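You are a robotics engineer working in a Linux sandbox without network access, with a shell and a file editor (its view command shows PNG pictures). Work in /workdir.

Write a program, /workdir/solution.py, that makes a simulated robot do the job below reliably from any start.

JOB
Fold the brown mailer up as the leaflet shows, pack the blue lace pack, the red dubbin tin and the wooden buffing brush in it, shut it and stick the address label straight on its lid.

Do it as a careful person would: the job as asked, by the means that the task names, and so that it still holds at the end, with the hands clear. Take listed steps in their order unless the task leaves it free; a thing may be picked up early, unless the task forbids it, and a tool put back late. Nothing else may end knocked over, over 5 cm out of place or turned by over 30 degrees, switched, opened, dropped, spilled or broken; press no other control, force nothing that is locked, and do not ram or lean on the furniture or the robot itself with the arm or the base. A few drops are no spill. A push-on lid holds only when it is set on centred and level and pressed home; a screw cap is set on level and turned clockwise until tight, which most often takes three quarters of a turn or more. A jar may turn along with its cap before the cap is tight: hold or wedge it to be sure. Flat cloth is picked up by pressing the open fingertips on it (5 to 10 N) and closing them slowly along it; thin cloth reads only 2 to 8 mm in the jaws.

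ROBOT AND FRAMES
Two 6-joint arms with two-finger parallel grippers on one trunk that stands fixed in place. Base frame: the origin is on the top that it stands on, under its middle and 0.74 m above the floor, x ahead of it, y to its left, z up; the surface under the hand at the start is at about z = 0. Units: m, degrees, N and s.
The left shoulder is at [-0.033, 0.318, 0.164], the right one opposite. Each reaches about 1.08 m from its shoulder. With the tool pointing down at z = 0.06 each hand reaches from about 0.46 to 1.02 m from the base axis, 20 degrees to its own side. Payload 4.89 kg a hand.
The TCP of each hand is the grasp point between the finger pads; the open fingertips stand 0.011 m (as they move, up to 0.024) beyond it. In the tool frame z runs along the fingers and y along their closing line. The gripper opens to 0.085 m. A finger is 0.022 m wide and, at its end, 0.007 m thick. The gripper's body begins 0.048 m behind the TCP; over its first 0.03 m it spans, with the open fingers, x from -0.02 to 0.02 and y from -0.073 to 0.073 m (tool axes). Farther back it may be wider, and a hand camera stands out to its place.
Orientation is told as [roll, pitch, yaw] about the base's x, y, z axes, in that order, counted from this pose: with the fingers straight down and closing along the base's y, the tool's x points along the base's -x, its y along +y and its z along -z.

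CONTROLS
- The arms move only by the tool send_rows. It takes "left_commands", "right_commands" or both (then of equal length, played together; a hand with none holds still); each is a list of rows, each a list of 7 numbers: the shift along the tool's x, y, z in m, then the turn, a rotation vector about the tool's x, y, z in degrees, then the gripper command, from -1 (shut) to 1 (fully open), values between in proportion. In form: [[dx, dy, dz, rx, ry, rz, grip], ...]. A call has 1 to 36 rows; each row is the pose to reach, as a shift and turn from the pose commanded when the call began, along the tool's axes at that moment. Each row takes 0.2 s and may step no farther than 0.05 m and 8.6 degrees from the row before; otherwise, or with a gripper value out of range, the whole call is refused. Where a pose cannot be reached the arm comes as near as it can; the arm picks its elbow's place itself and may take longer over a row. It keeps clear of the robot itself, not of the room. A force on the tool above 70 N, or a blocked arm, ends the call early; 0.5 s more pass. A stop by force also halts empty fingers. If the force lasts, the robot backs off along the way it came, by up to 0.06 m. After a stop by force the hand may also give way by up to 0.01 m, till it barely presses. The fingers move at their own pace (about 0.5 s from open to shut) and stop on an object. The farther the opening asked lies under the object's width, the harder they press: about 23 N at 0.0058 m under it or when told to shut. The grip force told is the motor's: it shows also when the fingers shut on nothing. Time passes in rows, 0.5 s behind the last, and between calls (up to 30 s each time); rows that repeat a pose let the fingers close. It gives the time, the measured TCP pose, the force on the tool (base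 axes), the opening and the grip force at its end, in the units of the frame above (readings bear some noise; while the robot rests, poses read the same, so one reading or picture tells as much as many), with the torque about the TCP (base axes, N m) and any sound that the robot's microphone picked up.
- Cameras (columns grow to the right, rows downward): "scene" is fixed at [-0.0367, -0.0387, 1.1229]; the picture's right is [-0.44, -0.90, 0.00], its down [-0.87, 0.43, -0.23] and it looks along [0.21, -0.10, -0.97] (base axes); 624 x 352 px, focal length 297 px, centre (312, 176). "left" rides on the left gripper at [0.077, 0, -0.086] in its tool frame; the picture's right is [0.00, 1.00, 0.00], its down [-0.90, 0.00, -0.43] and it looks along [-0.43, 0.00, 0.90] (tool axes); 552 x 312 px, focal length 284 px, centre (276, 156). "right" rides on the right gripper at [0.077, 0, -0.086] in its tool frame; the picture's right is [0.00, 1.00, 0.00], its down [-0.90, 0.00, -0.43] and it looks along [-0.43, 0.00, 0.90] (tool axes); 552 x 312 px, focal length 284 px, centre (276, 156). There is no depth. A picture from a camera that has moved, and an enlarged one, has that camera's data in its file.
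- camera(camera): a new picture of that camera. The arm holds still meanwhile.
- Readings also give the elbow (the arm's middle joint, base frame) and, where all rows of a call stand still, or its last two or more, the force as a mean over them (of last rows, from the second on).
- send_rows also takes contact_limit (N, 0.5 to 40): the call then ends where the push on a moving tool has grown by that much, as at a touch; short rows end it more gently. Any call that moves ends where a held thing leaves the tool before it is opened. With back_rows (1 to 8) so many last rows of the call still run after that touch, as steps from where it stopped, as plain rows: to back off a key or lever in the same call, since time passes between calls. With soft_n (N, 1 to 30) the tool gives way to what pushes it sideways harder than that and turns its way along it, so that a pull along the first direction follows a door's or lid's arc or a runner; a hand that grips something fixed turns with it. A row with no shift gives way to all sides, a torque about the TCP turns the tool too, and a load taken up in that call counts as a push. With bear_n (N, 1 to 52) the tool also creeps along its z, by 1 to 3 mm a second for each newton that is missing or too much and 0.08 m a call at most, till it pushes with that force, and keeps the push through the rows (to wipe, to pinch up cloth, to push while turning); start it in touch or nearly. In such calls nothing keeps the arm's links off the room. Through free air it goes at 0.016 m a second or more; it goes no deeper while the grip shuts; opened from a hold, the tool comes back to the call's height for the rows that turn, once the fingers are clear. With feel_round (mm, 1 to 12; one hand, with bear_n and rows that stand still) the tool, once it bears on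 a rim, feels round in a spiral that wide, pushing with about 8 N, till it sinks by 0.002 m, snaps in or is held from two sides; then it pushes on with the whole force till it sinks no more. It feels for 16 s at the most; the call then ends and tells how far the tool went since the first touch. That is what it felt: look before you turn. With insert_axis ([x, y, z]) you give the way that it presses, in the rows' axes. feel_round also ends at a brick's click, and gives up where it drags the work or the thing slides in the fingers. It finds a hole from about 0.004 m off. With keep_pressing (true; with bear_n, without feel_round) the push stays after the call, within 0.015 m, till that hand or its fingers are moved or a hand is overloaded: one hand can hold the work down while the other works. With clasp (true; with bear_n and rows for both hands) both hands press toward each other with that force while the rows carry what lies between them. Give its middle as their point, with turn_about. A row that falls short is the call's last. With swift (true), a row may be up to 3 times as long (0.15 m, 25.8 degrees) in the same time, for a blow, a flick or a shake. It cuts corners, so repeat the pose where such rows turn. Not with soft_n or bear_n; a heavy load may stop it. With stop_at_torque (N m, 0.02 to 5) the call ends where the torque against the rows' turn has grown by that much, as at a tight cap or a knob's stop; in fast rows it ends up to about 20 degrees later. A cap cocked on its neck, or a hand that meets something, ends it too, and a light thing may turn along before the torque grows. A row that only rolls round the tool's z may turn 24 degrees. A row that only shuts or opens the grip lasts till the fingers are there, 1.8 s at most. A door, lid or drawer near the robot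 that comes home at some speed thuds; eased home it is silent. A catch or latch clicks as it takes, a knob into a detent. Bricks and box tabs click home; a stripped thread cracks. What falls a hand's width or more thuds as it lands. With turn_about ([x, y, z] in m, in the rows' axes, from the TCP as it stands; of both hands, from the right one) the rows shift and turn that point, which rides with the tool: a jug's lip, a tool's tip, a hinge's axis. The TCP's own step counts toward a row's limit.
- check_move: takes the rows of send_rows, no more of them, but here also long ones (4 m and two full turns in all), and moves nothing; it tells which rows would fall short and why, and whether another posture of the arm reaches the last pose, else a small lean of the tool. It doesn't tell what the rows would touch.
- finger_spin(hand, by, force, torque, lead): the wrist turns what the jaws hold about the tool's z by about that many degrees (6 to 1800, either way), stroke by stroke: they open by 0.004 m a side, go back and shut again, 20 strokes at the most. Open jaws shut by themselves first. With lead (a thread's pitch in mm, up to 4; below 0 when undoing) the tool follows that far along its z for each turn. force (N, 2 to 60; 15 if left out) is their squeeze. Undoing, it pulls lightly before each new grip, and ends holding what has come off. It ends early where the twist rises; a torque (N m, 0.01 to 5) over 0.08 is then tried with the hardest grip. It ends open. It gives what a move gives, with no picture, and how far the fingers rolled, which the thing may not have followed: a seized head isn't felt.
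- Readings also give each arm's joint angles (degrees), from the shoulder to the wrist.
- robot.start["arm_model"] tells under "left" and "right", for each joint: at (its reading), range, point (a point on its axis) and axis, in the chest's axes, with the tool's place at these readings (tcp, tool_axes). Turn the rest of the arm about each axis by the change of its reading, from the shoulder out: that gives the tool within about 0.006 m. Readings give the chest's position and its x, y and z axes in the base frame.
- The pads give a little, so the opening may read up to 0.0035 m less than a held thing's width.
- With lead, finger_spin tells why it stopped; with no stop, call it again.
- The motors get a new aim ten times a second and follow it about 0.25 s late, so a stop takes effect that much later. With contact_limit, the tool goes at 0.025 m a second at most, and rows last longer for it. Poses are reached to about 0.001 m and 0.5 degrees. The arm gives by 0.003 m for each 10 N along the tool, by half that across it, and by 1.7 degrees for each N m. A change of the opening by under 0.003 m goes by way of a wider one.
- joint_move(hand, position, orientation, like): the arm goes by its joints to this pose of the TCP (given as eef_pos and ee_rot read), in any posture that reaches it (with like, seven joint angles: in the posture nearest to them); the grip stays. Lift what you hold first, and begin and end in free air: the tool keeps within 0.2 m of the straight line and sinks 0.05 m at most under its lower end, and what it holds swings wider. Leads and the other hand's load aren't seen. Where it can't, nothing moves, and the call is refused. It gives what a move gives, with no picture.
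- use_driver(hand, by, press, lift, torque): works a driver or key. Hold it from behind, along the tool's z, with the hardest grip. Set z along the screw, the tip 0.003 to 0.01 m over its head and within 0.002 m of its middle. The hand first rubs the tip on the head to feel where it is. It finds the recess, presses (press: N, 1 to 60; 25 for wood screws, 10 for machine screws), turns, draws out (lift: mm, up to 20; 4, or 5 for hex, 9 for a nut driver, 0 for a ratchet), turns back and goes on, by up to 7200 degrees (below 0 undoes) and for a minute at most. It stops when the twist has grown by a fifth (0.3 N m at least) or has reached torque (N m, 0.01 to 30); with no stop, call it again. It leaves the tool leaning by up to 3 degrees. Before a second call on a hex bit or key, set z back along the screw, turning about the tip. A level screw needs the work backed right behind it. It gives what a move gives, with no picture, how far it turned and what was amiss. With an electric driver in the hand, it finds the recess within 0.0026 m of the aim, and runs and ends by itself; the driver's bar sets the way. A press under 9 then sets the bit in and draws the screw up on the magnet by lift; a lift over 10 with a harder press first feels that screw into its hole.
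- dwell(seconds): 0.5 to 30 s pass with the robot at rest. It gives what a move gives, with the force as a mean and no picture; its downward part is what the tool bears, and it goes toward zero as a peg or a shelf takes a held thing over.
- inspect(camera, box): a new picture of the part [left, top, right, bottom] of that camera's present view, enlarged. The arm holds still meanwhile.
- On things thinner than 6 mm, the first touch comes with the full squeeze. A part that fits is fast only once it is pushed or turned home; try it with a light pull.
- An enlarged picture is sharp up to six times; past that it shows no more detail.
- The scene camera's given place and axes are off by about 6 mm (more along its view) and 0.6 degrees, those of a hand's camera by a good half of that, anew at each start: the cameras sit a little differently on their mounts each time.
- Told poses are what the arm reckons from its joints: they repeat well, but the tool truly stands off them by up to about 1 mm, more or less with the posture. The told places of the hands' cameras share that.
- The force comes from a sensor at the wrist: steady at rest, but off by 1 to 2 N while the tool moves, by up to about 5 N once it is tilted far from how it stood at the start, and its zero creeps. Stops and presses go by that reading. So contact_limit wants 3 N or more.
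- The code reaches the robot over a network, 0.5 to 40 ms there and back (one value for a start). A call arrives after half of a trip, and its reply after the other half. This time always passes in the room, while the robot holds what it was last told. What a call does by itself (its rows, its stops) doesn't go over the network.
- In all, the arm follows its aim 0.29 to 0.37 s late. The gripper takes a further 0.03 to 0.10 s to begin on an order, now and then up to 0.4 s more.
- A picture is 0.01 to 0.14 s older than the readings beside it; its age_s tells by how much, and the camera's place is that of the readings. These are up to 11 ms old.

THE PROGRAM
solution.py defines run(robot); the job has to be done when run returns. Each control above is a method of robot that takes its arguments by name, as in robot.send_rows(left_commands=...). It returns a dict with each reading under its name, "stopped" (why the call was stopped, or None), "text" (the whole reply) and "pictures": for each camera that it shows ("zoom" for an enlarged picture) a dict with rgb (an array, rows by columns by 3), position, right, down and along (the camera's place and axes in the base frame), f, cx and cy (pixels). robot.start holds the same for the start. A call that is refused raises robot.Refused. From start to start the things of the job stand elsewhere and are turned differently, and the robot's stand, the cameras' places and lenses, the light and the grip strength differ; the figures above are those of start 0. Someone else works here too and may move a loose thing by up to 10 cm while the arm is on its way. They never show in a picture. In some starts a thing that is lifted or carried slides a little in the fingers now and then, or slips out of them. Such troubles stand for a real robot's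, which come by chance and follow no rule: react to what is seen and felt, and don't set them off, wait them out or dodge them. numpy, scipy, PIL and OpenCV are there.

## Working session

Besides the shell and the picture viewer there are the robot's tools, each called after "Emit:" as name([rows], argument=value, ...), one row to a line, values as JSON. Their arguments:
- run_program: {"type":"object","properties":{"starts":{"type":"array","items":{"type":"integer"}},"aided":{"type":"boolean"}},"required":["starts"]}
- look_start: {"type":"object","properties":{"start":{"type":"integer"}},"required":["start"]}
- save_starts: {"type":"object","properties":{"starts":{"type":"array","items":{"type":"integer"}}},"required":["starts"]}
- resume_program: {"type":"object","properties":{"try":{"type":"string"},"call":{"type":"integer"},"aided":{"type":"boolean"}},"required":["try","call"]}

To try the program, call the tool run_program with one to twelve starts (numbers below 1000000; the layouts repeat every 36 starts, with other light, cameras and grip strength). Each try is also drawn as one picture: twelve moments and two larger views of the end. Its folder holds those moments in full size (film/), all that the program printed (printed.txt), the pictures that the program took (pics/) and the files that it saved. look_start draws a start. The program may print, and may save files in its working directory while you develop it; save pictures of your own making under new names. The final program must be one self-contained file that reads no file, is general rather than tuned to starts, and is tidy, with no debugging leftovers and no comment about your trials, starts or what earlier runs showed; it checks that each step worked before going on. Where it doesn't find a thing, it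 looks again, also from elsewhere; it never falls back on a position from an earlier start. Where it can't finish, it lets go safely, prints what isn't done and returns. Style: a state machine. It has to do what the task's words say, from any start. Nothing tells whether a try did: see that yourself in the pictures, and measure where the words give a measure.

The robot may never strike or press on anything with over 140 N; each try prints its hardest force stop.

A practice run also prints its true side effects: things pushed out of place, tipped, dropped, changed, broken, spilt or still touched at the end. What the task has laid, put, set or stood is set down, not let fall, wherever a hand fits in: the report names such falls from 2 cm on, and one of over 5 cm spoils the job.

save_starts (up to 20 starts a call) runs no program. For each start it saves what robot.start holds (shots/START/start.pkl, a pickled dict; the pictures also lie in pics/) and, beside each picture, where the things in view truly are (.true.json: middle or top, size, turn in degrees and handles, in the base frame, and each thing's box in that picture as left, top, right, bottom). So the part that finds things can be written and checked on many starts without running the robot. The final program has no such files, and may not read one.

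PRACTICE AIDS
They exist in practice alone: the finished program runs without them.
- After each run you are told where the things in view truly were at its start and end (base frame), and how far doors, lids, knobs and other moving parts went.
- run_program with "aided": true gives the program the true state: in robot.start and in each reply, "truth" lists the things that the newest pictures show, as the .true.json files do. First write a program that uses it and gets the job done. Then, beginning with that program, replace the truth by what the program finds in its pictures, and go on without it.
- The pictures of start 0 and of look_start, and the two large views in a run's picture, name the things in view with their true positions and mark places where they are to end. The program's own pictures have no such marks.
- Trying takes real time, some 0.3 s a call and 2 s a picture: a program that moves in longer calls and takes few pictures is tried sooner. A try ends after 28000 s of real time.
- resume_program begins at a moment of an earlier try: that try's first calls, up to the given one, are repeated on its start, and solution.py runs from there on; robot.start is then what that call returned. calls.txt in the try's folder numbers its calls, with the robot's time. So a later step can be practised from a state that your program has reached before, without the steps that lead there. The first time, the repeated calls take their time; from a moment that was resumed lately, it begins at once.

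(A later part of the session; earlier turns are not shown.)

```bash
cd /workdir && cat src/a_geom.py src/b_mailer.py
```

```text
"""Fold the mailer, pack the three goods, shut it and stick the label on.

Lengths are in mm and angles in degrees, except in the calls to the robot.
The mailer's frame has its origin under the middle of its floor, x to its
right and y toward its lid.
"""
import itertools
import re

import cv2
import numpy as np
from scipy import ndimage, sparse
from scipy.optimize import least_squares
from scipy.sparse.csgraph import dijkstra
from scipy.spatial.transform import Rotation


class Trouble(Exception):
    """A step did not go as it should."""


class Moved(Trouble):
    """A thing is not where it was when the step was planned."""


# --------------------------------------------------------------------------
# Poses
# --------------------------------------------------------------------------

X, Y, Z = np.eye(3)
DOWN = np.diag([-1.0, 1.0, -1.0])
FLIP_X = np.diag([-1.0, 1.0, 1.0, 1.0])
FLIP_Y = np.diag([1.0, -1.0, 1.0, 1.0])


def sin(degrees):
    return np.sin(np.radians(degrees))


def cos(degrees):
    return np.cos(np.radians(degrees))


def atan2(y, x):
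    return np.degrees(np.arctan2(y, x))


def wrap(degrees, period=360.0):
    return (degrees + period / 2) % period - period / 2


def norm(v):
    return np.sqrt(np.einsum("...i,...i", v, v))


def heading(degrees):
    return np.array([cos(degrees), sin(degrees), 0.0])


def rot(axis, degrees):
    """Rotation matrices about one unit axis."""
    x, y, z = axis
    cross = np.array([(0, -z, y), (z, 0, -x), (-y, x, 0)], float)
    angle = np.asarray(degrees, float)[..., None, None]
    return np.eye(3) + sin(angle) * cross + (1 - cos(angle)) * (cross @ cross)


def pose(place=(0, 0, 0), axes=np.eye(3)):
    T = np.zeros(np.broadcast_shapes(np.shape(place)[:-1], np.shape(axes)[:-2]) + (4, 4))
    T[..., :3, :3], T[..., :3, 3], T[..., 3, 3] = axes, place, 1
    return T


def lying(x, y, yaw, z=0.0):
    """The pose of something level."""
    return pose(np.stack(np.broadcast_arrays(x, y, z), -1), rot(Z, yaw))


def spot_of(T):
    """x, y and yaw of something level."""
    return np.stack([T[..., 0, 3], T[..., 1, 3], atan2(T[..., 1, 0], T[..., 0, 0])], -1)


def hinge(point, axis, degrees):
    """A turn about an axis through a point."""
    R = rot(axis, degrees)
    return pose(point - R @ np.asarray(point, float), R)


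inv = np.linalg.inv


def apply(T, points):
    points = np.asarray(points, float)
    if points.ndim == 1:
        return T[..., :3, :3] @ points + T[..., :3, 3]
    return points @ np.swapaxes(T[..., :3, :3], -1, -2) + T[..., None, :3, 3]


def shifted(T, shift):
    return pose(shift) @ T


def turn_between(A, B):
    return Rotation.from_matrix(A[:3, :3].T @ B[:3, :3]).as_rotvec(degrees=True)


def blend(A, B, share):
    turn = Rotation.from_rotvec(share * turn_between(A, B), degrees=True).as_matrix()
    return pose(A[:3, 3] + share * (B[:3, 3] - A[:3, 3]), A[:3, :3] @ turn)


# --------------------------------------------------------------------------
# The arms
# --------------------------------------------------------------------------

HANDS = ("left", "right")
OTHER = {"left": "right", "right": "left"}
OPEN = 85.0
SHOULDER = np.array([60.0, -420.0, 164.0])  # the left arm mirrors the right one
UPPER_ARM, FOREARM, WRIST_ASIDE, WRIST, HAND = 425.0, 392.0, 134.0, 100.0, 242.0
JOINT_RANGE = np.array([[-165, 165], [-60, 108], [18, 160], [-60, 200], [18, 162], [-171, 171]], float)

# The arm as a chain of balls (radius, place), from its foot to its fingertips.
ARM = ([(66, dict(shoulder=1, up=d)) for d in (-120, -50, 15)]
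       + [(60, dict(shoulder=1, aside=d)) for d in (80, 155)]
       + [(52, dict(shoulder=1, aside=138, upper=d)) for d in (75, 145, 215, 285, 355)]
       + [(57, dict(elbow=1, aside=d)) for d in (140, 80, 15)]
       + [(42, dict(elbow=1, fore=d)) for d in (60, 115, 170, 225, 280, 335)]
       + [(42, dict(wrist=1, aside=d)) for d in (-147, -100, -50)]
       + [(42, dict(wrist=1, ahead=d)) for d in (-8, 45)]
       + [(r, dict(tcp=1, x=x, z=z)) for r, x, z in
          ((42, 0, -262), (42, 0, -235), (41, 0, -205), (40, 0, -175), (40, 0, -140), (39, 0, -105), (34, 0, -72),
           (20, 81, -94), (13, 55, -110), (24, -42, -93))]
       + [ball for s in (1, -1) for ball in
          ((21, dict(tcp=1, y=43 * s, pad=0.24 * s, z=-66)), (22, dict(tcp=1, y=30 * s, pad=0.56 * s, z=-35)),
           (16, dict(tcp=1, y=8 * s, pad=s, tip=1, z=-32)), (12, dict(tcp=1, y=3 * s, pad=s, tip=1, z=-11)))])
ARM_RADII = np.float32([radius for radius, _ in ARM])
ARM_BERTH = np.array([18] * 13 + [6] * 6 + [0] * 23)
TRUNK, FOREARM_BALLS, FINGERS = slice(0, 10), slice(13, 20), slice(34, None)
MOVING, LINKS, WRIST_ON, GRIPPER = slice(3, None), slice(3, 28), slice(19, None), slice(28, None)


def finger_length(gap):
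    """How far the fingertips stand beyond the TCP at this opening."""
    return 24.2 - 57 * (0.996 - np.sqrt(1 - (np.asarray(gap) / 114 - 0.0906) ** 2))


def tool(tip, camera, lean=0.0, toward=0.0, gap=0.0):
    """The TCP pose with the fingertips at tip, the camera on the side of the
    heading `camera`, and the hand leaning toward the heading `toward`."""
    axes = rot(heading(toward + 90), lean) @ rot(Z, camera - 180) @ DOWN
    return pose(np.asarray(tip, float) - finger_length(gap) * axes[:, 2], axes)


def joints(hand, T, slack=0.0):
    """Joint angles for TCP poses; NaN where they are out of range by more than the slack."""
    if hand == "left":
        T = FLIP_Y @ T @ FLIP_Y
    wrist = T[..., :3, 3] - HAND * T[..., :3, 2] - SHOULDER
    with np.errstate(invalid="ignore"):
        out = np.sqrt(wrist[..., 0] ** 2 + wrist[..., 1] ** 2 - WRIST_ASIDE ** 2)
        q1 = wrap(atan2(wrist[..., 1], wrist[..., 0]) - atan2(WRIST_ASIDE, out))
        axes = rot(Z, -q1) @ T[..., :3, :3]
        q5 = np.degrees(np.arccos(-axes[..., 1, 2]))
        pitch = atan2(-axes[..., 0, 2], -axes[..., 2, 2])
        r, h = out - WRIST * cos(pitch), wrist[..., 2] + WRIST * sin(pitch)
        q3 = np.degrees(np.arccos((r * r + h * h - UPPER_ARM ** 2 - FOREARM ** 2) / (2 * UPPER_ARM * FOREARM)))
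        q2 = atan2(r, h) - atan2(FOREARM * sin(q3), UPPER_ARM + FOREARM * cos(q3))
        roll = np.swapaxes(rot(Y, pitch) @ rot(X, q5 - 90) @ DOWN, -1, -2) @ axes
        q = np.stack([q1, q2, q3, wrap(q2 + q3 - pitch - 100) + 100, q5, atan2(roll[..., 1, 0], roll[..., 0, 0])], -1)
        within = ((q > JOINT_RANGE[:, 0] - slack) & (q < JOINT_RANGE[:, 1] + slack)).all(-1) & (out > 70 - 5 * slack)
    return np.where(within[..., None], q, np.nan)


def arm_shape(hand, q, gap):
    """The TCP poses and the middles of the arm's balls at these joint angles."""
    swing = rot(Z, q[..., 0])
    aside = swing @ Y
    upper, fore = swing @ rot(Y, q[..., 1]) @ Z, swing @ rot(Y, q[..., 1] + q[..., 2]) @ Z
    pitched = swing @ rot(Y, q[..., 1] + q[..., 2] - q[..., 3])
    ahead = pitched @ X
    axes = pitched @ rot(X, q[..., 4] - 90) @ DOWN @ rot(Z, q[..., 5])
    elbow = SHOULDER + UPPER_ARM * upper + 7 * aside
    wrist = elbow + FOREARM * fore + 127 * aside
    tcp = wrist + WRIST * ahead + HAND * axes[..., 2]
    half, tip = np.asarray(gap)[..., None] / 2, finger_length(gap)[..., None]
    x, y, z = np.moveaxis(axes, -1, 0)
    parts = dict(shoulder=SHOULDER, elbow=elbow, wrist=wrist, tcp=tcp, up=Z, aside=aside, upper=upper, fore=fore,
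                 ahead=ahead, x=x, y=y, z=z, pad=half * y, tip=tip * z)
    weights = np.float32([[place.get(name, 0) for name in parts] for _, place in ARM])
    T, balls = pose(tcp, axes), weights @ np.stack(np.broadcast_arrays(*parts.values()), -2, dtype=np.float32)
    if hand == "left":
        T, balls = FLIP_Y @ T @ FLIP_Y, balls * np.float32([1, -1, 1])
    return T, balls


def ball_gap(a, a_radii, b, b_radii):
    """The least distance between two sets of balls."""
    gaps = a @ np.swapaxes(-2 * b, -1, -2)
    gaps += np.einsum("...i,...i", a, a)[..., :, None] + 1
    gaps += np.einsum("...i,...i", b, b)[..., None, :]
    np.sqrt(gaps, out=gaps)
    gaps -= np.float32(a_radii[:, None] + b_radii)
    return gaps.min((-1, -2))


def arms_gap(a, b):
    """How far two arms are from where the robot would stop them."""
    return ball_gap(a, ARM_RADII + ARM_BERTH, b, ARM_RADII + ARM_BERTH)


def own_gap(balls):
    """How far an arm is from where the robot would stop it short of itself."""
    return np.minimum(*(ball_gap(balls[..., a, :], ARM_RADII[a], balls[..., b, :], ARM_RADII[b]) - keep
                        for a, b, keep in ((TRUNK, WRIST_ON, 26), (FOREARM_BALLS, GRIPPER, 10),
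                                           (FOREARM_BALLS, FINGERS, 30))))


def key_balls(hand, keys):
    return arm_shape(hand, joints(hand, np.array([T for T, _ in keys]), 8), np.array([gap for _, gap in keys]))[1]


RESTS = np.array([(swing, -21, 106, 85, 90, 0) for swing in range(-140, 101, 30)], float)
FAR_OFF = np.full((len(ARM), 3), 3000, np.float32)
SWUNG_AWAY = {hand: arm_shape(hand, RESTS[0], OPEN)[1] for hand in HANDS}


# --------------------------------------------------------------------------
# The mailer
# --------------------------------------------------------------------------

CARD = 3.0
SIDES = {"right": 1, "left": -1}
SIDE_PANELS = ("front ear", "back ear", "outer wall", "wall top", "inner wall")
GOODS = {"lace pack": (42, 90, 17), "dubbin tin": (53, 53, 18), "buffing brush": (34, 100, 19)}
PACKED_AT = {"lace pack": (-61, 4), "dubbin tin": (55, -14), "buffing brush": (-5, 4)}
LABEL, LABEL_AT = (100, 92), (15, 2, 79)


def both_halves(points):
    return points + [(-x, y) for x, y in points[::-1]]


def make_panels():
    """name: (parent, nearest point of its crease, outline) on the flat blank."""
    panels = {
        "floor": (None, None, both_halves([(103.3, -58.9), (103.3, 58.9)])),
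        "front wall": ("floor", (0, -58.9), both_halves([(100, -135.5), (100, -58.9)])),
        "back wall": ("floor", (0, 58.9), both_halves([(100, 58.9), (100, 136.1)])),
        "lid": ("back wall", (0, 136.1), both_halves([(93, 136.1), (93, 250.5)])),
        "tuck flap": ("lid", (0, 250.5), both_halves([(88, 250.5), (88, 298), (85, 309.5), (76.5, 318), (65, 321)])),
    }
    ear = [(100, 61), (151, 61), (154, 65), (154, 117), (130, 131), (100, 133)]
    right = {
        "front ear": ("front wall", 100, [(x, -y) for x, y in ear[::-1]]),
        "back ear": ("back wall", 100, ear),
        "outer wall": ("floor", 103.3, [(103.3, -60), (180.3, -60), (180.3, 60), (103.3, 60)]),
        "wall top": ("outer wall", 180.3, [(180.3, -56.5), (187, -56.5), (187, 56.5), (180.3, 56.5)]),
        "inner wall": ("wall top", 187, [(187, -56.2), (260, -53), (260, 53), (187, 56.2)]),
        "lid wing": ("lid", 92.3, [(92.3, 138), (104, 139), (118, 144), (130, 152), (145, 167), (160, 187),
                                   (160.5, 220), (92.3, 243)]),
    }
    for side, s in SIDES.items():
        for name, (parent, crease, outline) in right.items():
            parent = parent if parent not in right else f"{side} {parent}"
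            panels[f"{side} {name}"] = (parent, (s * crease, 0), [(s * x, y) for x, y in outline[::s]])
    return {name: (parent, crease, np.array([(x, y, CARD / 2) for x, y in outline]))
            for name, (parent, crease, outline) in panels.items()}


PANELS = make_panels()


def panel_poses(folds):
    """Where the folds (name: degrees) take each panel of the flat blank."""
    poses = {}
    for name, (parent, crease, _) in PANELS.items():
        poses[name] = poses.get(parent, np.eye(4))
        if folds.get(name):
            axis = np.sign([crease[1], -crease[0], 0])
            poses[name] = poses[name] @ hinge((*crease, CARD / 2), axis, folds[name])
    return poses


def along_outline(corners, spacing):
    """Points round a polygon, its corners among them."""
    ends = np.roll(corners, -1, 0)
    return np.vstack([np.linspace(a, b, int(norm(b - a) // spacing) + 1, endpoint=False)
                      for a, b in zip(corners, ends)])


def mailer_rim(folds):
    points = np.vstack([apply(T, along_outline(PANELS[name][2], 30)) for name, T in panel_poses(folds).items()])
    return points[np.unique(np.round(points / 12), axis=0, return_index=True)[1]]


class Box:
    """A block between two corners of its own frame."""

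    def __init__(self, frame, low, high):
        low, high = np.array(low, float), np.array(high, float)
        self.frame, self.half = frame @ pose((low + high) / 2), np.float32((high - low) / 2)
        self.inward = np.float32(inv(self.frame))

    def corners(self):
        return apply(self.frame, np.array(list(itertools.product((-1, 1), repeat=3))) * self.half)


def mailer_boxes(frame, shapes):
    """Blocks for the panels under each of these folds, with the sway of an open lid."""
    boxes = {}
    for folds in shapes:
        for sway in (-5, 3, 11) if "back wall" in folds and "lid" not in folds else (0,):
            for name, T in panel_poses({**folds, "back wall": folds.get("back wall", 0) + sway}).items():
                outline = PANELS[name][2]
                boxes[name, T.tobytes()] = Box(frame @ T, outline.min(0) - 1.5 * Z, outline.max(0) + 1.5 * Z)
    return list(boxes.values())


def standing_boxes(shapes):
    return [box for box in mailer_boxes(np.eye(4), shapes) if box.corners()[:, 2].max() > 30]


def box_distance(boxes, points):
    """How far each point is from the nearest block."""
    columns = np.ascontiguousarray(points.reshape(-1, 3).T, np.float32)
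    least = np.full(columns.shape[1], np.inf, np.float32)
    for box in boxes:
        local = box.inward[:3, :3] @ columns
        local += box.inward[:3, 3:]
        np.abs(local, out=local)
        local -= box.half[:, None]
        np.maximum(local, 0, out=local)
        local *= local
        np.minimum(least, local.sum(0), out=least)
    return np.sqrt(least).reshape(points.shape[:-1])


def box_gap(boxes, balls, radii):
    """The least distance between blocks and a set of balls."""
    return (box_distance(boxes, balls) - radii).min(-1)
```

```bash
cd /workdir && cat src/c_strokes.py
```

```text
# --------------------------------------------------------------------------
# What the hands do, in the mailer's frame
# --------------------------------------------------------------------------

class Stroke:
    """One hand's way through a step: named legs, each a list of (pose, finger gap).
    It begins and ends in free air. `bears` lists where it needs the table under it, and
    `fetch` is a stroke in the base frame by which the hand first gets what it brings."""

    def __init__(self, cost=0.0, bears=(), **legs):
        self.cost, self.bears, self.legs = cost, np.reshape(bears, (-1, 3)), legs
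        self.hands, self.fetch = HANDS, None

    def after(self, fetch, hand, cost):
        stroke = self.changed(np.eye(4), cost=cost)
        stroke.hands, stroke.fetch = (hand,), fetch
        return stroke

    def only_presses(self):
        return list(self.legs) == ["come", "on", "leave"]

    def keys(self, names=None):
        return [key for name, leg in self.legs.items() if names is None or name in names for key in leg]

    def changed(self, before, after=np.eye(4), cost=0.0):
        legs = {name: [(before @ T @ after, gap) for T, gap in leg] for name, leg in self.legs.items()}
        return Stroke(self.cost + cost, apply(before, self.bears), **legs)

    def on_side(self, s):
        """This stroke, laid out for the right side, on side s."""
        return self if s > 0 else self.changed(FLIP_X, FLIP_Y)

    def either_way(self, cost=0.0):
        """This stroke, and the same with the camera on the other side."""
        return [self, self.changed(np.eye(4), lying(0, 0, 180), cost)]


class Step:
    """The ways to do a step: strokes for the working hand and, for each job of the
    other hand, its strokes and the legs of the work that it lasts through (None for all).
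    `changes` are the folds that the mailer goes through, by (leg, key) of the work."""

    def __init__(self, name, folds, work, changes, cost=0.0, **helps):
        self.name, self.work, self.cost, self.helps = name, work, cost, helps
        shapes = {moment: {**folds, **change} for moment, change in changes.items()}
        self.result = list(changes.values())[-1]
        self.before, self.boxes = standing_boxes([folds]), standing_boxes(shapes.values())
        self.moments = {moment: standing_boxes([shape]) for moment, shape in shapes.items()}
        self.rims = [mailer_rim(shape) for shape in shapes.values()]


END = ("leave", -1)


def key(tip, camera, lean=0.0, toward=0.0, gap=0.0):
    return tool(tip, camera, lean, toward, gap), gap


def presses(x, y, camera, z=CARD, above=45.0, lean=0.0, toward=0.0, gap=OPEN):
    """Fingertips pressed on the card."""
    tip = np.array([x, y, z]) + bool(lean) * 11 * (sin(lean) * Z - cos(lean) * heading(toward))
    over, near, on = (key(tip + h * Z, camera, lean, toward, gap) for h in (above, 8, 0))
    return Stroke(2 * lean, (x, y, 0), come=[over, near], on=[on], leave=[near, over]).either_way()


def front_pinches(places, roll=0, bears=(), heel=185, height=44):
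    """The front wall taken from above at these (x, lean along it), to tip the mailer's
    right side up by `roll` about a line that lies `heel` from its middle."""
    strokes = []
    for x, lean in places:
        over, astride, down = (key((x, y, z), 0, lean, 0, 60) for y, z in ((-68, 100), (-68, 60), (-58.9, height)))
        legs = dict(come=[over, astride, down], shut=[(down[0], 0.0)])
        if roll:
            legs["tip"] = [(hinge((-heel * np.sign(roll), 0, 0), Y, -roll) @ down[0], 0.0)]
        strokes += Stroke(2 * abs(lean), bears, **legs, leave=[astride, over]).either_way()
    return strokes


def edge_pushes(x, y, outward, z, rim):
    """Fingers that push an edge at (x, y), and the frames that the mailer goes through then.
    Open fingers push it straight on. Pushed off its middle by shut fingers, it swings about a
    point on the other side of its middle, the farther off the more its weight is spread."""
    middle, along = rim.mean(0) * (1, 1, 0), heading(outward + 90)
    lever, spread = ((x, y, 0) - middle) @ along, 0.87 * np.mean(norm(rim[rim[:, 2] < CARD] - middle) ** 2)
    if x * y:
        gap, motion = 0.0, hinge(middle - spread / lever * along, Z, 10 * np.sign(lever) * np.arange(8))
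    else:
        gap, motion = 75.0, pose(np.outer(-20 * np.arange(8), heading(outward)))
    over, near, on, push, off = (key((x, y, z + up) + out * heading(outward), outward, gap=gap)
                                 for out, up in ((22, 45), (22, 8), (22, 0), (11, 0), (22, 3)))
    stroke = Stroke(0, (x, y, 0), come=[over, near], on=[on], push=[push], leave=[off, over])
    return [(way, motion[None]) for way in stroke.either_way()]


CREEP = 0.84  # the share of their way that the card follows pressed fingertips


def slides(x, y):
    """Fingertips that press on the card at (x, y) and draw it any way; it trails a little behind them."""
    shifts = np.array([np.outer(18 * np.arange(8), heading(way)) for way in range(0, 360, 30)])
    turns = np.cross((x, y - 66, 0), shifts)[..., 2] / 3300
    return [(stroke, pose(shifts) @ hinge((x, y, 0), Z, turns)) for stroke in presses(x, y, 90 * (x == 0), gap=0.0)]


def shoves(folds):
    """The ways to move the flat blank or the shut box: (stroke, the motions that it can give)."""
    if folds:
        edges = [(x, 60.5 * s, 90 * s, 50) for x in (-80, 0, 80) for s in (-1, 1)] + [(105, 0, 0, 50), (-105, 0, 180, 50)]
        places = []
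    else:
        right = [(88, 280, 0), (152, 176, -37), (225, 54.5, 90), (225, -54.5, 270), (154, -95, 0)]
        edges = [(0, -135.5, 270, 0), (0, 321, 90, 0)]
        edges += [(s * x, y, 90 - s * (90 - outward), 0) for x, y, outward in right for s in (1, -1)]
        places = [(0, 235), (0, -95), (220, 0), (-220, 0)]
    return ([shove for edge in edges for shove in edge_pushes(*edge, mailer_rim(folds))]
            + [shove for place in places for shove in slides(*place)])


def drag_grips(folds):
    """The holds for the half-made box: a pinch on its front wall, and a press on a flat side flap."""
    flaps = [220 * s for side, s in SIDES.items() if f"{side} outer wall" not in folds]
    return front_pinches([(-65, 0), (65, 0)], height=54) + [grip for x in flaps for grip in presses(x, 0, 0, gap=0.0)]


def under_panel(crease, outward, angle, radius, below):
    """A point on the outer side of a panel that is folded up by angle."""
    along, up = cos(angle) * outward + sin(angle) * Z, cos(angle) * Z - sin(angle) * outward
    return np.asarray(crease, float) + radius * along - below * up


def front_wall_steps(folds):
    """One fingertip lifts the edge a little by friction and hands it over to the flank of the
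    other. Both then fold the wall well past upright, so that it springs back to nearly upright."""
    def flanks(first, second):
        """The hand with its two fingers' leading corners at these (y, z)."""
        (y, z), (dy, dz) = np.add(first, second) / 2, np.subtract(first, second)
        turn = rot(Z, atan2(dy, 56)) @ rot(Y, -atan2(dz, 56))
        return pose((55, y, z), turn) @ tool((0, -11, 0), 270, gap=50), 50.0

    def level(y, z):
        return flanks((y, z), (y, z))

    def behind(angle, radius=58):
        return level(*under_panel((0, -58.9, 1.5), -Y, angle, radius, 1.5)[1:])

    edge = -135.5
    stroke = Stroke(
        bears=(55, -100, 0),
        come=[level(-110, 45), level(-85, 10)],
        on=[level(-85, CARD)],
        aside=[level(-85, 10), flanks((edge - 8, 10), (edge - 15, 11)), flanks((edge - 8, 2), (edge - 15, 3))],
        lift=[flanks((edge + a, za), (edge + b, zb)) for a, za, b, zb in
              ((-7, 0, -14, 1), (5, 0, -2, 1), (5, 0, -2, 1), (5, 4, -2, 1), (5, 9, -2, 1), (5, 9, 5, 1),
               (-1, 9, 7, 1), (0, 9, 8, 9))],
        fold=[level(-58.9 - 70 * cos(a) - 1.5 * sin(a), 75 * sin(a) - 7) for a in (15, 25, 35, 45, 55, 65)]
        + [behind(a) for a in (75, 90, 105, 120, 132, 143)] + [behind(154, 56)],
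        leave=[behind(a) for a in (120, 95, 70, 55)] + [behind(58, 115)])
    work = [s.on_side(side) for side in (1, -1) for s in stroke.either_way()]
    hold = [s for x in (-45, 45) for lean in (0, 18) for s in presses(x, 36, 90, lean=lean, toward=90)]
    return [Step("front wall", folds, work, {("fold", 1): {"front wall": 20}, END: {"front wall": 80}}, hold=(hold, None))]


def behind_lid(toward, x, angle, radius):
    """The shut fingers, leaning toward a heading, with their flank against the outer side of
    the back wall or of what is in line with it."""
    late = min(angle / 60, 1)
    toward, lean = toward + late * (max(toward, 60) - toward), max(40 - angle / 3, 15)
    corner = under_panel((x + late * (40 - x), 58.9, 1.5), Y, angle, radius, 1.5)
    return key(corner + 11 * (cos(lean) * heading(toward) - sin(lean) * Z), toward + 180, lean, toward)


LID_EDGE = ((90, 50, 246), (45, 70, 243), (0, 72, 226))  # heading, x and radius of a finger under it


def lid_lifting_steps(folds):
    """One hand tips the blank, and the other gets under the tuck flap. With the floor held
    down, it then swings the lid and the back wall up as far as the holding hand lets it."""
    work = []
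    for toward, x, radius in LID_EDGE:
        under, gap = behind_lid(toward, x, 4, radius)
        work += Stroke(
            come=[(shifted(under, d * heading(toward) + h * Z), gap) for d, h in ((32, 30), (30, 0), (0, 0))],
            rest=[behind_lid(toward, x, 5, radius)],
            lift=[behind_lid(toward, x, a, min(radius, 246 - a / 6)) for a in (15, 30, 45, 60, 75, 88, 100)],
            leave=[behind_lid(toward, x, a, r) for a, r in ((80, 235), (60, 238), (42, 240), (24, 243), (26, 300))],
        ).either_way()
    floor = [presses(x, -15, 270, above=100, lean=12, toward=270)[0] for x in (-40, 40)]
    changes = {moment: {"back wall": a} for moment, a in
               ((("lift", 0), 15), (("lift", 3), 60), (("lift", 6), 96), (END, 40))}
    return [Step("lift lid", folds, [w.on_side(s) for w in work], changes, floor=(floor, ("rest", "lift", "leave")),
                 tip=(front_pinches([(-45, 0), (45, 0), (-45 * s, -20 * s)], 11 * s,
                                    [(-150 * s, 205, 0), (-200 * s, 0, 0)]), ("come", "rest")))
            for s in (1, -1)]


def back_wall_steps(folds):
    """With a side flap held down, the back wall is swung well past upright."""
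    work = []
    for toward, x, radius in LID_EDGE:
        def at(*places):
            return [behind_lid(toward, x, *place) for place in places]

        low = max(folds["back wall"] - 18, 6)
        work += Stroke(
            come=at((low, 300), (low, radius)),
            fold=at(*[(a, min(radius, 232)) for a in (42, 60, 78, 95) if a > low],
                    (112, 225), (124, 195), (132, 140), (136, 66), (147, 64), (160, 62)),
            leave=at((134, 68), (128, 140), (120, 200), (108, 235), (90, 245), (74, 250), (72, 295)),
        ).either_way()
    hold = [presses(x, y, 0, lean=lean, gap=60)[0].on_side(s) for s in (1, -1)
            for x, y, lean in ((222, 0, 0), (200, 0, 25), (150, -10, 45))]
    changes = {moment: {"back wall": a} for moment, a in ((("fold", -6), 110), (("fold", -1), 140), (END, 81))}
    return [Step("back wall", folds, [w.on_side(s) for w in work for s in (1, -1)], changes, hold=(hold, None))]


def side_steps(folds, side):
    """One hand holds the front wall upright. The other sweeps both ears round with a leaning
    finger, stands the back wall up by its wing, gets under the side flap, raises it, rolls the
    inner wall over with one finger and squeezes it home against the outer wall.
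    Where there is no room for all of it, the ears are done by themselves."""
    def leaning(x, y, z, toward=0):
        return key((x, y, z), toward - 90, 48, toward)

    def ear(end):
        def at(angle, radius, toward):
            half_finger = 11 * abs(cos(angle + toward)) + 5 * abs(sin(angle + toward))
            x, y, _ = (100, 59, 0) + radius * heading(-angle) + (1.5 + half_finger) * heading(90 - angle)
            return leaning(x, end * y, 18, end * toward)

        return [leaning(195, end * 115, 40, end * 15), leaning(146, end * 112, 18, end * 15),
                at(0, 46, 15), at(20, 43, 12), at(45, 36, 5), at(70, 34, 0), at(95, 34, -5), at(120, 34, -15),
                at(145, 36, -25), at(165, 38, -30), at(180, 38, -30), at(180, 38, -30), at(180, 38, -30),
                at(140, 36, -22), at(100, 34, -8), at(60, 36, 0), leaning(185, 0, 40)]

    def raising(angle, radius, lean):
        return key(under_panel((103.3, -10, 1.5), X, angle, radius, 8), 270, lean, 0)

    def rolling(angle, outer):
        x, z = 96.6 - 48 * sin(angle) + 1.5 * cos(angle), 78.5 + 48 * cos(angle) + 1.5 * sin(angle)
        return key(((x + outer) / 2, -6, z), 270, gap=outer - x)

    s, second = SIDES[side], f"{OTHER[side]} inner wall" in folds
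    ears = dict(come=[leaning(205, -115, 60, -15)], ears=ear(-1) + ear(1))
    wall = dict(
        stand=[leaning(*place) for place in ((205, 135, 120), (143, 135, 136), (143, 60, 140), (200, 55, 135))
               if not second],
        beside=[leaning(295, -10, 70), leaning(288, -10, 10)],
        under=[leaning(243, -10, 10), raising(14, 140, 45)],
        lift=[raising(a, 143 - a / 5, 55 - a / 2) for a in (28, 42, 56, 70, 84, 96)],
        roll=[rolling(25, 105), rolling(50, 112), rolling(75, 112), rolling(95, 109)]
        + [rolling(a, 106) for a in (115, 135, 150, 162)] + [key((100, -6, 35), 270, gap=12.5)],
        sink=[key((100, -6, 14), 270, gap=12.5)],
        leave=[key((100, -6, z), 270, gap=35) for z in (14, 110)])
    turned = {f"{side} {name}": 90 for name in SIDE_PANELS[:2]}
    changes = {("lift", k): {**turned, f"{side} outer wall": a} for k, a in ((0, 20), (2, 56), (5, 90))}
    changes[END] = {f"{side} {name}": 90 for name in SIDE_PANELS}
    places = [(-40 * s, 0), (-65 * s, 0), (-45 * s, -20 * s)]
    tip = front_pinches(places, 9 * s, [(-95 * s, 0, 0)], 105) if second else front_pinches(places, 7 * s, [(-200 * s, 0, 0)])
    if all(name in folds for name in turned):
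        stroke = Stroke(bears=(90, 0, 0), come=[leaning(230, 20, 100)], **wall)
        return [Step("side", folds, [stroke.on_side(s)], changes, hold=(tip, None))]
    return [Step("side", folds, [Stroke(bears=(90, 0, 0), **ears, **wall).on_side(s)], changes, hold=(tip, None)),
            Step("side", folds, [Stroke(**ears, leave=[leaning(215, 0, 70)]).on_side(s)], {END: turned}, 400,
                 hold=(front_pinches(places), None))]


def wing_steps(folds, side):
    """One finger sweeps a wing round, and the other backs the lid for the last of the way."""
    def fingers(x, front, back):
        return key((x, (front + back) / 2, 143), 180, 65, 0, back - front)

    def at(angle, back):
        x, y, _ = (92.3, 59, 0) + 45 * heading(-angle) + 1.5 * heading(90 - angle)
        return fingers(x + 4.6, y - 7 * (angle < 90), back)

    stroke = Stroke(
        come=[fingers(195, 95, 125)],
        fold=[fingers(142, 90, 120), at(0, 95), at(30, 85), at(60, 80), at(90, 78), at(115, 74), at(135, 68),
              at(158, 60.5)],
        leave=[at(120, 78), at(85, 80), fingers(135, 15, 80)])
    s = SIDES[side]
    hold = front_pinches([(-30 * s, 0), (-55 * s, 0), (-45 * s, -20 * s)])
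    return [Step("wing", folds, [stroke.on_side(s)], {END: {f"{side} lid wing": 90}}, hold=(hold, None))]


def shutting_steps(folds):
    """The hand creases the tuck flap in a pinch. Astride the lid's corner, one finger then
    guides the flap in behind the front wall while the other brings the lid down."""
    def stroke(x):
        def point(lid, tuck, beyond, off):
            """The point that far beyond the flap's crease, and off the card's outer side."""
            poses = panel_poses({"back wall": 90, "lid": lid, "tuck flap": tuck})
            return apply(poses["tuck flap" if beyond > 0 else "lid"], (x, 250.5 + beyond, -off))

        def pinch(lid, tuck, beyond=32.0, gap=0.0):
            return key(point(lid, tuck, beyond, -1.5), 180, lid + tuck, 270, gap)

        def front_at(tip, lean, gap):
            return key(tip + rot(X, lean) @ Y * gap / 2, 180, lean, 270, gap)

        def astride(lid, tuck, beyond=47.0):
            front = point(lid, tuck, beyond, 0)
            span = point(lid, tuck, -55, 0) - front
            return front_at(front, atan2(span[2], span[1]), norm(span))

        def closing(lid, lean, off=0.0):
            return front_at(point(lid, 0, -55, off) - rot(X, lean) @ Y * 80, lean, 80)

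        return Stroke(
            abs(x),
            come=[pinch(-2, 0, 100, 60)],
            take=[(pinch(-3, 0)[0], 60.0)],
            crease=[pinch(-3, a) for a in (0, 16, 32, 48, 64)],
            ease=[pinch(-3, a) for a in (48, 33)],
            over=[pinch(-3, 33, 85, 30), front_at(point(0, 33, 80, 30), 0, 60), front_at(point(0, 33, 57, 20), -10, 75)],
            guide=[front_at(point(lid, tuck, beyond, off), lean, 75) for lid, tuck, beyond, off, lean in
                   ((2, 36, 56, 5, -10), (8, 58, 54, 2, -10), (14, 78, 53, 0, -10), (26, 90, 51, 0, -5))]
            + [astride(*angles) for angles in 
               ((39, 97), (45, 110), (49, 118), (58, 118), (69, 117, 39))],
            close=[closing(80, 16), closing(90, 12, -3)],
            leave=[closing(90, 12, 55)])

    work = [way for x in (0, -40) for way in stroke(x).either_way()]
    return [Step("shut", folds, [way.on_side(s) for way in work], {END: {"lid": 90, "tuck flap": 90}},
                 hold=([rim_press().on_side(s)], None)) for s in (1, -1)]


def rim_press():
    """Fingertips pressed on the top of a side wall, clear of the lid's way."""
    over, near, on = (key((x, -5, z), 0, 24, 0, gap=70) for x, z in ((135, 125), (106.5, 88), (106.5, 77.5)))
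    return Stroke(0, (90, 0, 0), come=[over, near], on=[on], leave=[near, over])


def goods_grip(name):
    return tool((0, 0, 7), 270, 12, 270, GOODS[name][0])


def goods_picks(name):
    """One of the goods taken across its width, in its own frame. Taken a little askew, it turns into line."""
    grip, wide = goods_grip(name), GOODS[name][0] + 26
    stroke = Stroke(come=[(shifted(grip, 70 * Z), wide), (grip, wide)], lift=[(shifted(grip, 55 * Z), 0.0)])
    if name == "dubbin tin":
        return [stroke.changed(lying(0, 0, turn)) for turn in range(0, 360, 30)]
    return [stroke.changed(lying(0, 0, turn + askew), cost=8 * abs(askew)) for turn in (0, 180) for askew in (0, -12, 12)]


def goods_placing(name):
    """The hand is too wide to stand upright beside a side wall, so there it leans to the middle."""
    width, (x, y) = GOODS[name][0], PACKED_AT[name]
    s = np.sign(x) * (abs(x) > 30)
    down = pose((x, y, CARD + 0.5)) @ hinge((-s * width / 2, 0, 0), Y, -22 * s) @ goods_grip(name)
    over, low = (shifted(down, (-inward * s, -min(y, 5), up)) for inward, up in ((14, 105), (8, 14)))
    return Stroke(bears=(x, y, 0), come=[(over, 0.0), (low, 0.0)], down=[(down, 0.0)],
                  leave=[(T, width + 7) for T in (down, shifted(down, (-5 * s, 0, 18)), over)])


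def label_pinch(aside, camera, bend, rolls=(0, 0, 0), up=0.0):
    """A pinch on the label's free right corner, in the label's frame, with that corner
    bent up and each third of the label's width rolled up."""
    toward = 270 + aside
    T = hinge((0, -LABEL[1] / 6, 0), X, -bend) @ tool((38, -31 - abs(aside) / 12, 0), toward + camera, 90, toward)
    for x, roll in zip(LABEL[0] * np.array([1, -1, -3]) / 6, -np.diff(rolls, append=0)):
        T = hinge((x, 0, 0), Y, -roll) @ T
    return shifted(T, up * Z), 0.0


def label_peel(aside, camera, bend):
    """The label holds fast when pulled flat, so it is peeled off the feeder from one side."""
    pinch, out = label_pinch(aside, camera, bend)[0], heading(270 + aside)
    return Stroke(
        3 * abs(aside) + 2 * bend,
        come=[(shifted(pinch, shift), 40.0) for shift in (45 * out + 15 * Z, 28 * out, 0 * out)],
        peel=[label_pinch(aside, camera, bend + 3, rolls) for rolls in ((18, 0, 0), (18, 20, 0), (18, 30, 30))],
        leave=[label_pinch(aside, camera, bend + 3, (10, 30, 30), 85)])


def label_lay(aside, camera):
    """The label is let down flat but for its pinched corner; then the finger is peeled off the glue."""
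    steep = 50 + abs(aside) / 4
    laid, opening = label_pinch(aside, camera, steep)[0], np.array([0, sin(steep), cos(steep)])
    return Stroke(
        come=[label_pinch(aside, camera, 35, up=100)],
        lay=[label_pinch(aside, camera, 35, up=12), (laid, 0.0)],
        free=[(shifted(laid, opening * gap / 2), gap) for gap in (0.0, 24.0)],
        leave=[(shifted(laid, shift), 24.0) for shift in (12 * opening - (0, 20, -2), (0, -18, 50))])


def label_holds(side, place):
    """Fingertips pressed on the label's side away from its pinched corner."""
    return [stroke.on_side(side).changed(place) for lean, toward in ((0, 0), (20, 90), (20, 180))
            for stroke in presses(-28, 14, toward, 0, 50, lean, toward, 0.0)]


def smoothing_steps(folds):
    """The fingertips dab the label down all over."""
    x, y, z = LABEL_AT
    dabs = [(0, 0), (0, 31), (0, -31), (60, 0), (60, 33), (60, -33)]
    stroke = Stroke(bears=(x, y, 0), come=[key((x, y, z + 50), 90)],
                    dabs=[key((x, y + dy, z), 90, gap=gap) for gap, dy in dabs],
                    leave=[key((x, y, z + 50), 90, gap=60)])
    crosswise = stroke.changed(hinge(LABEL_AT, Z, 90))
    return [Step("smooth", folds, stroke.either_way() + crosswise.either_way(), {END: {"smoothing": True}})]
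```

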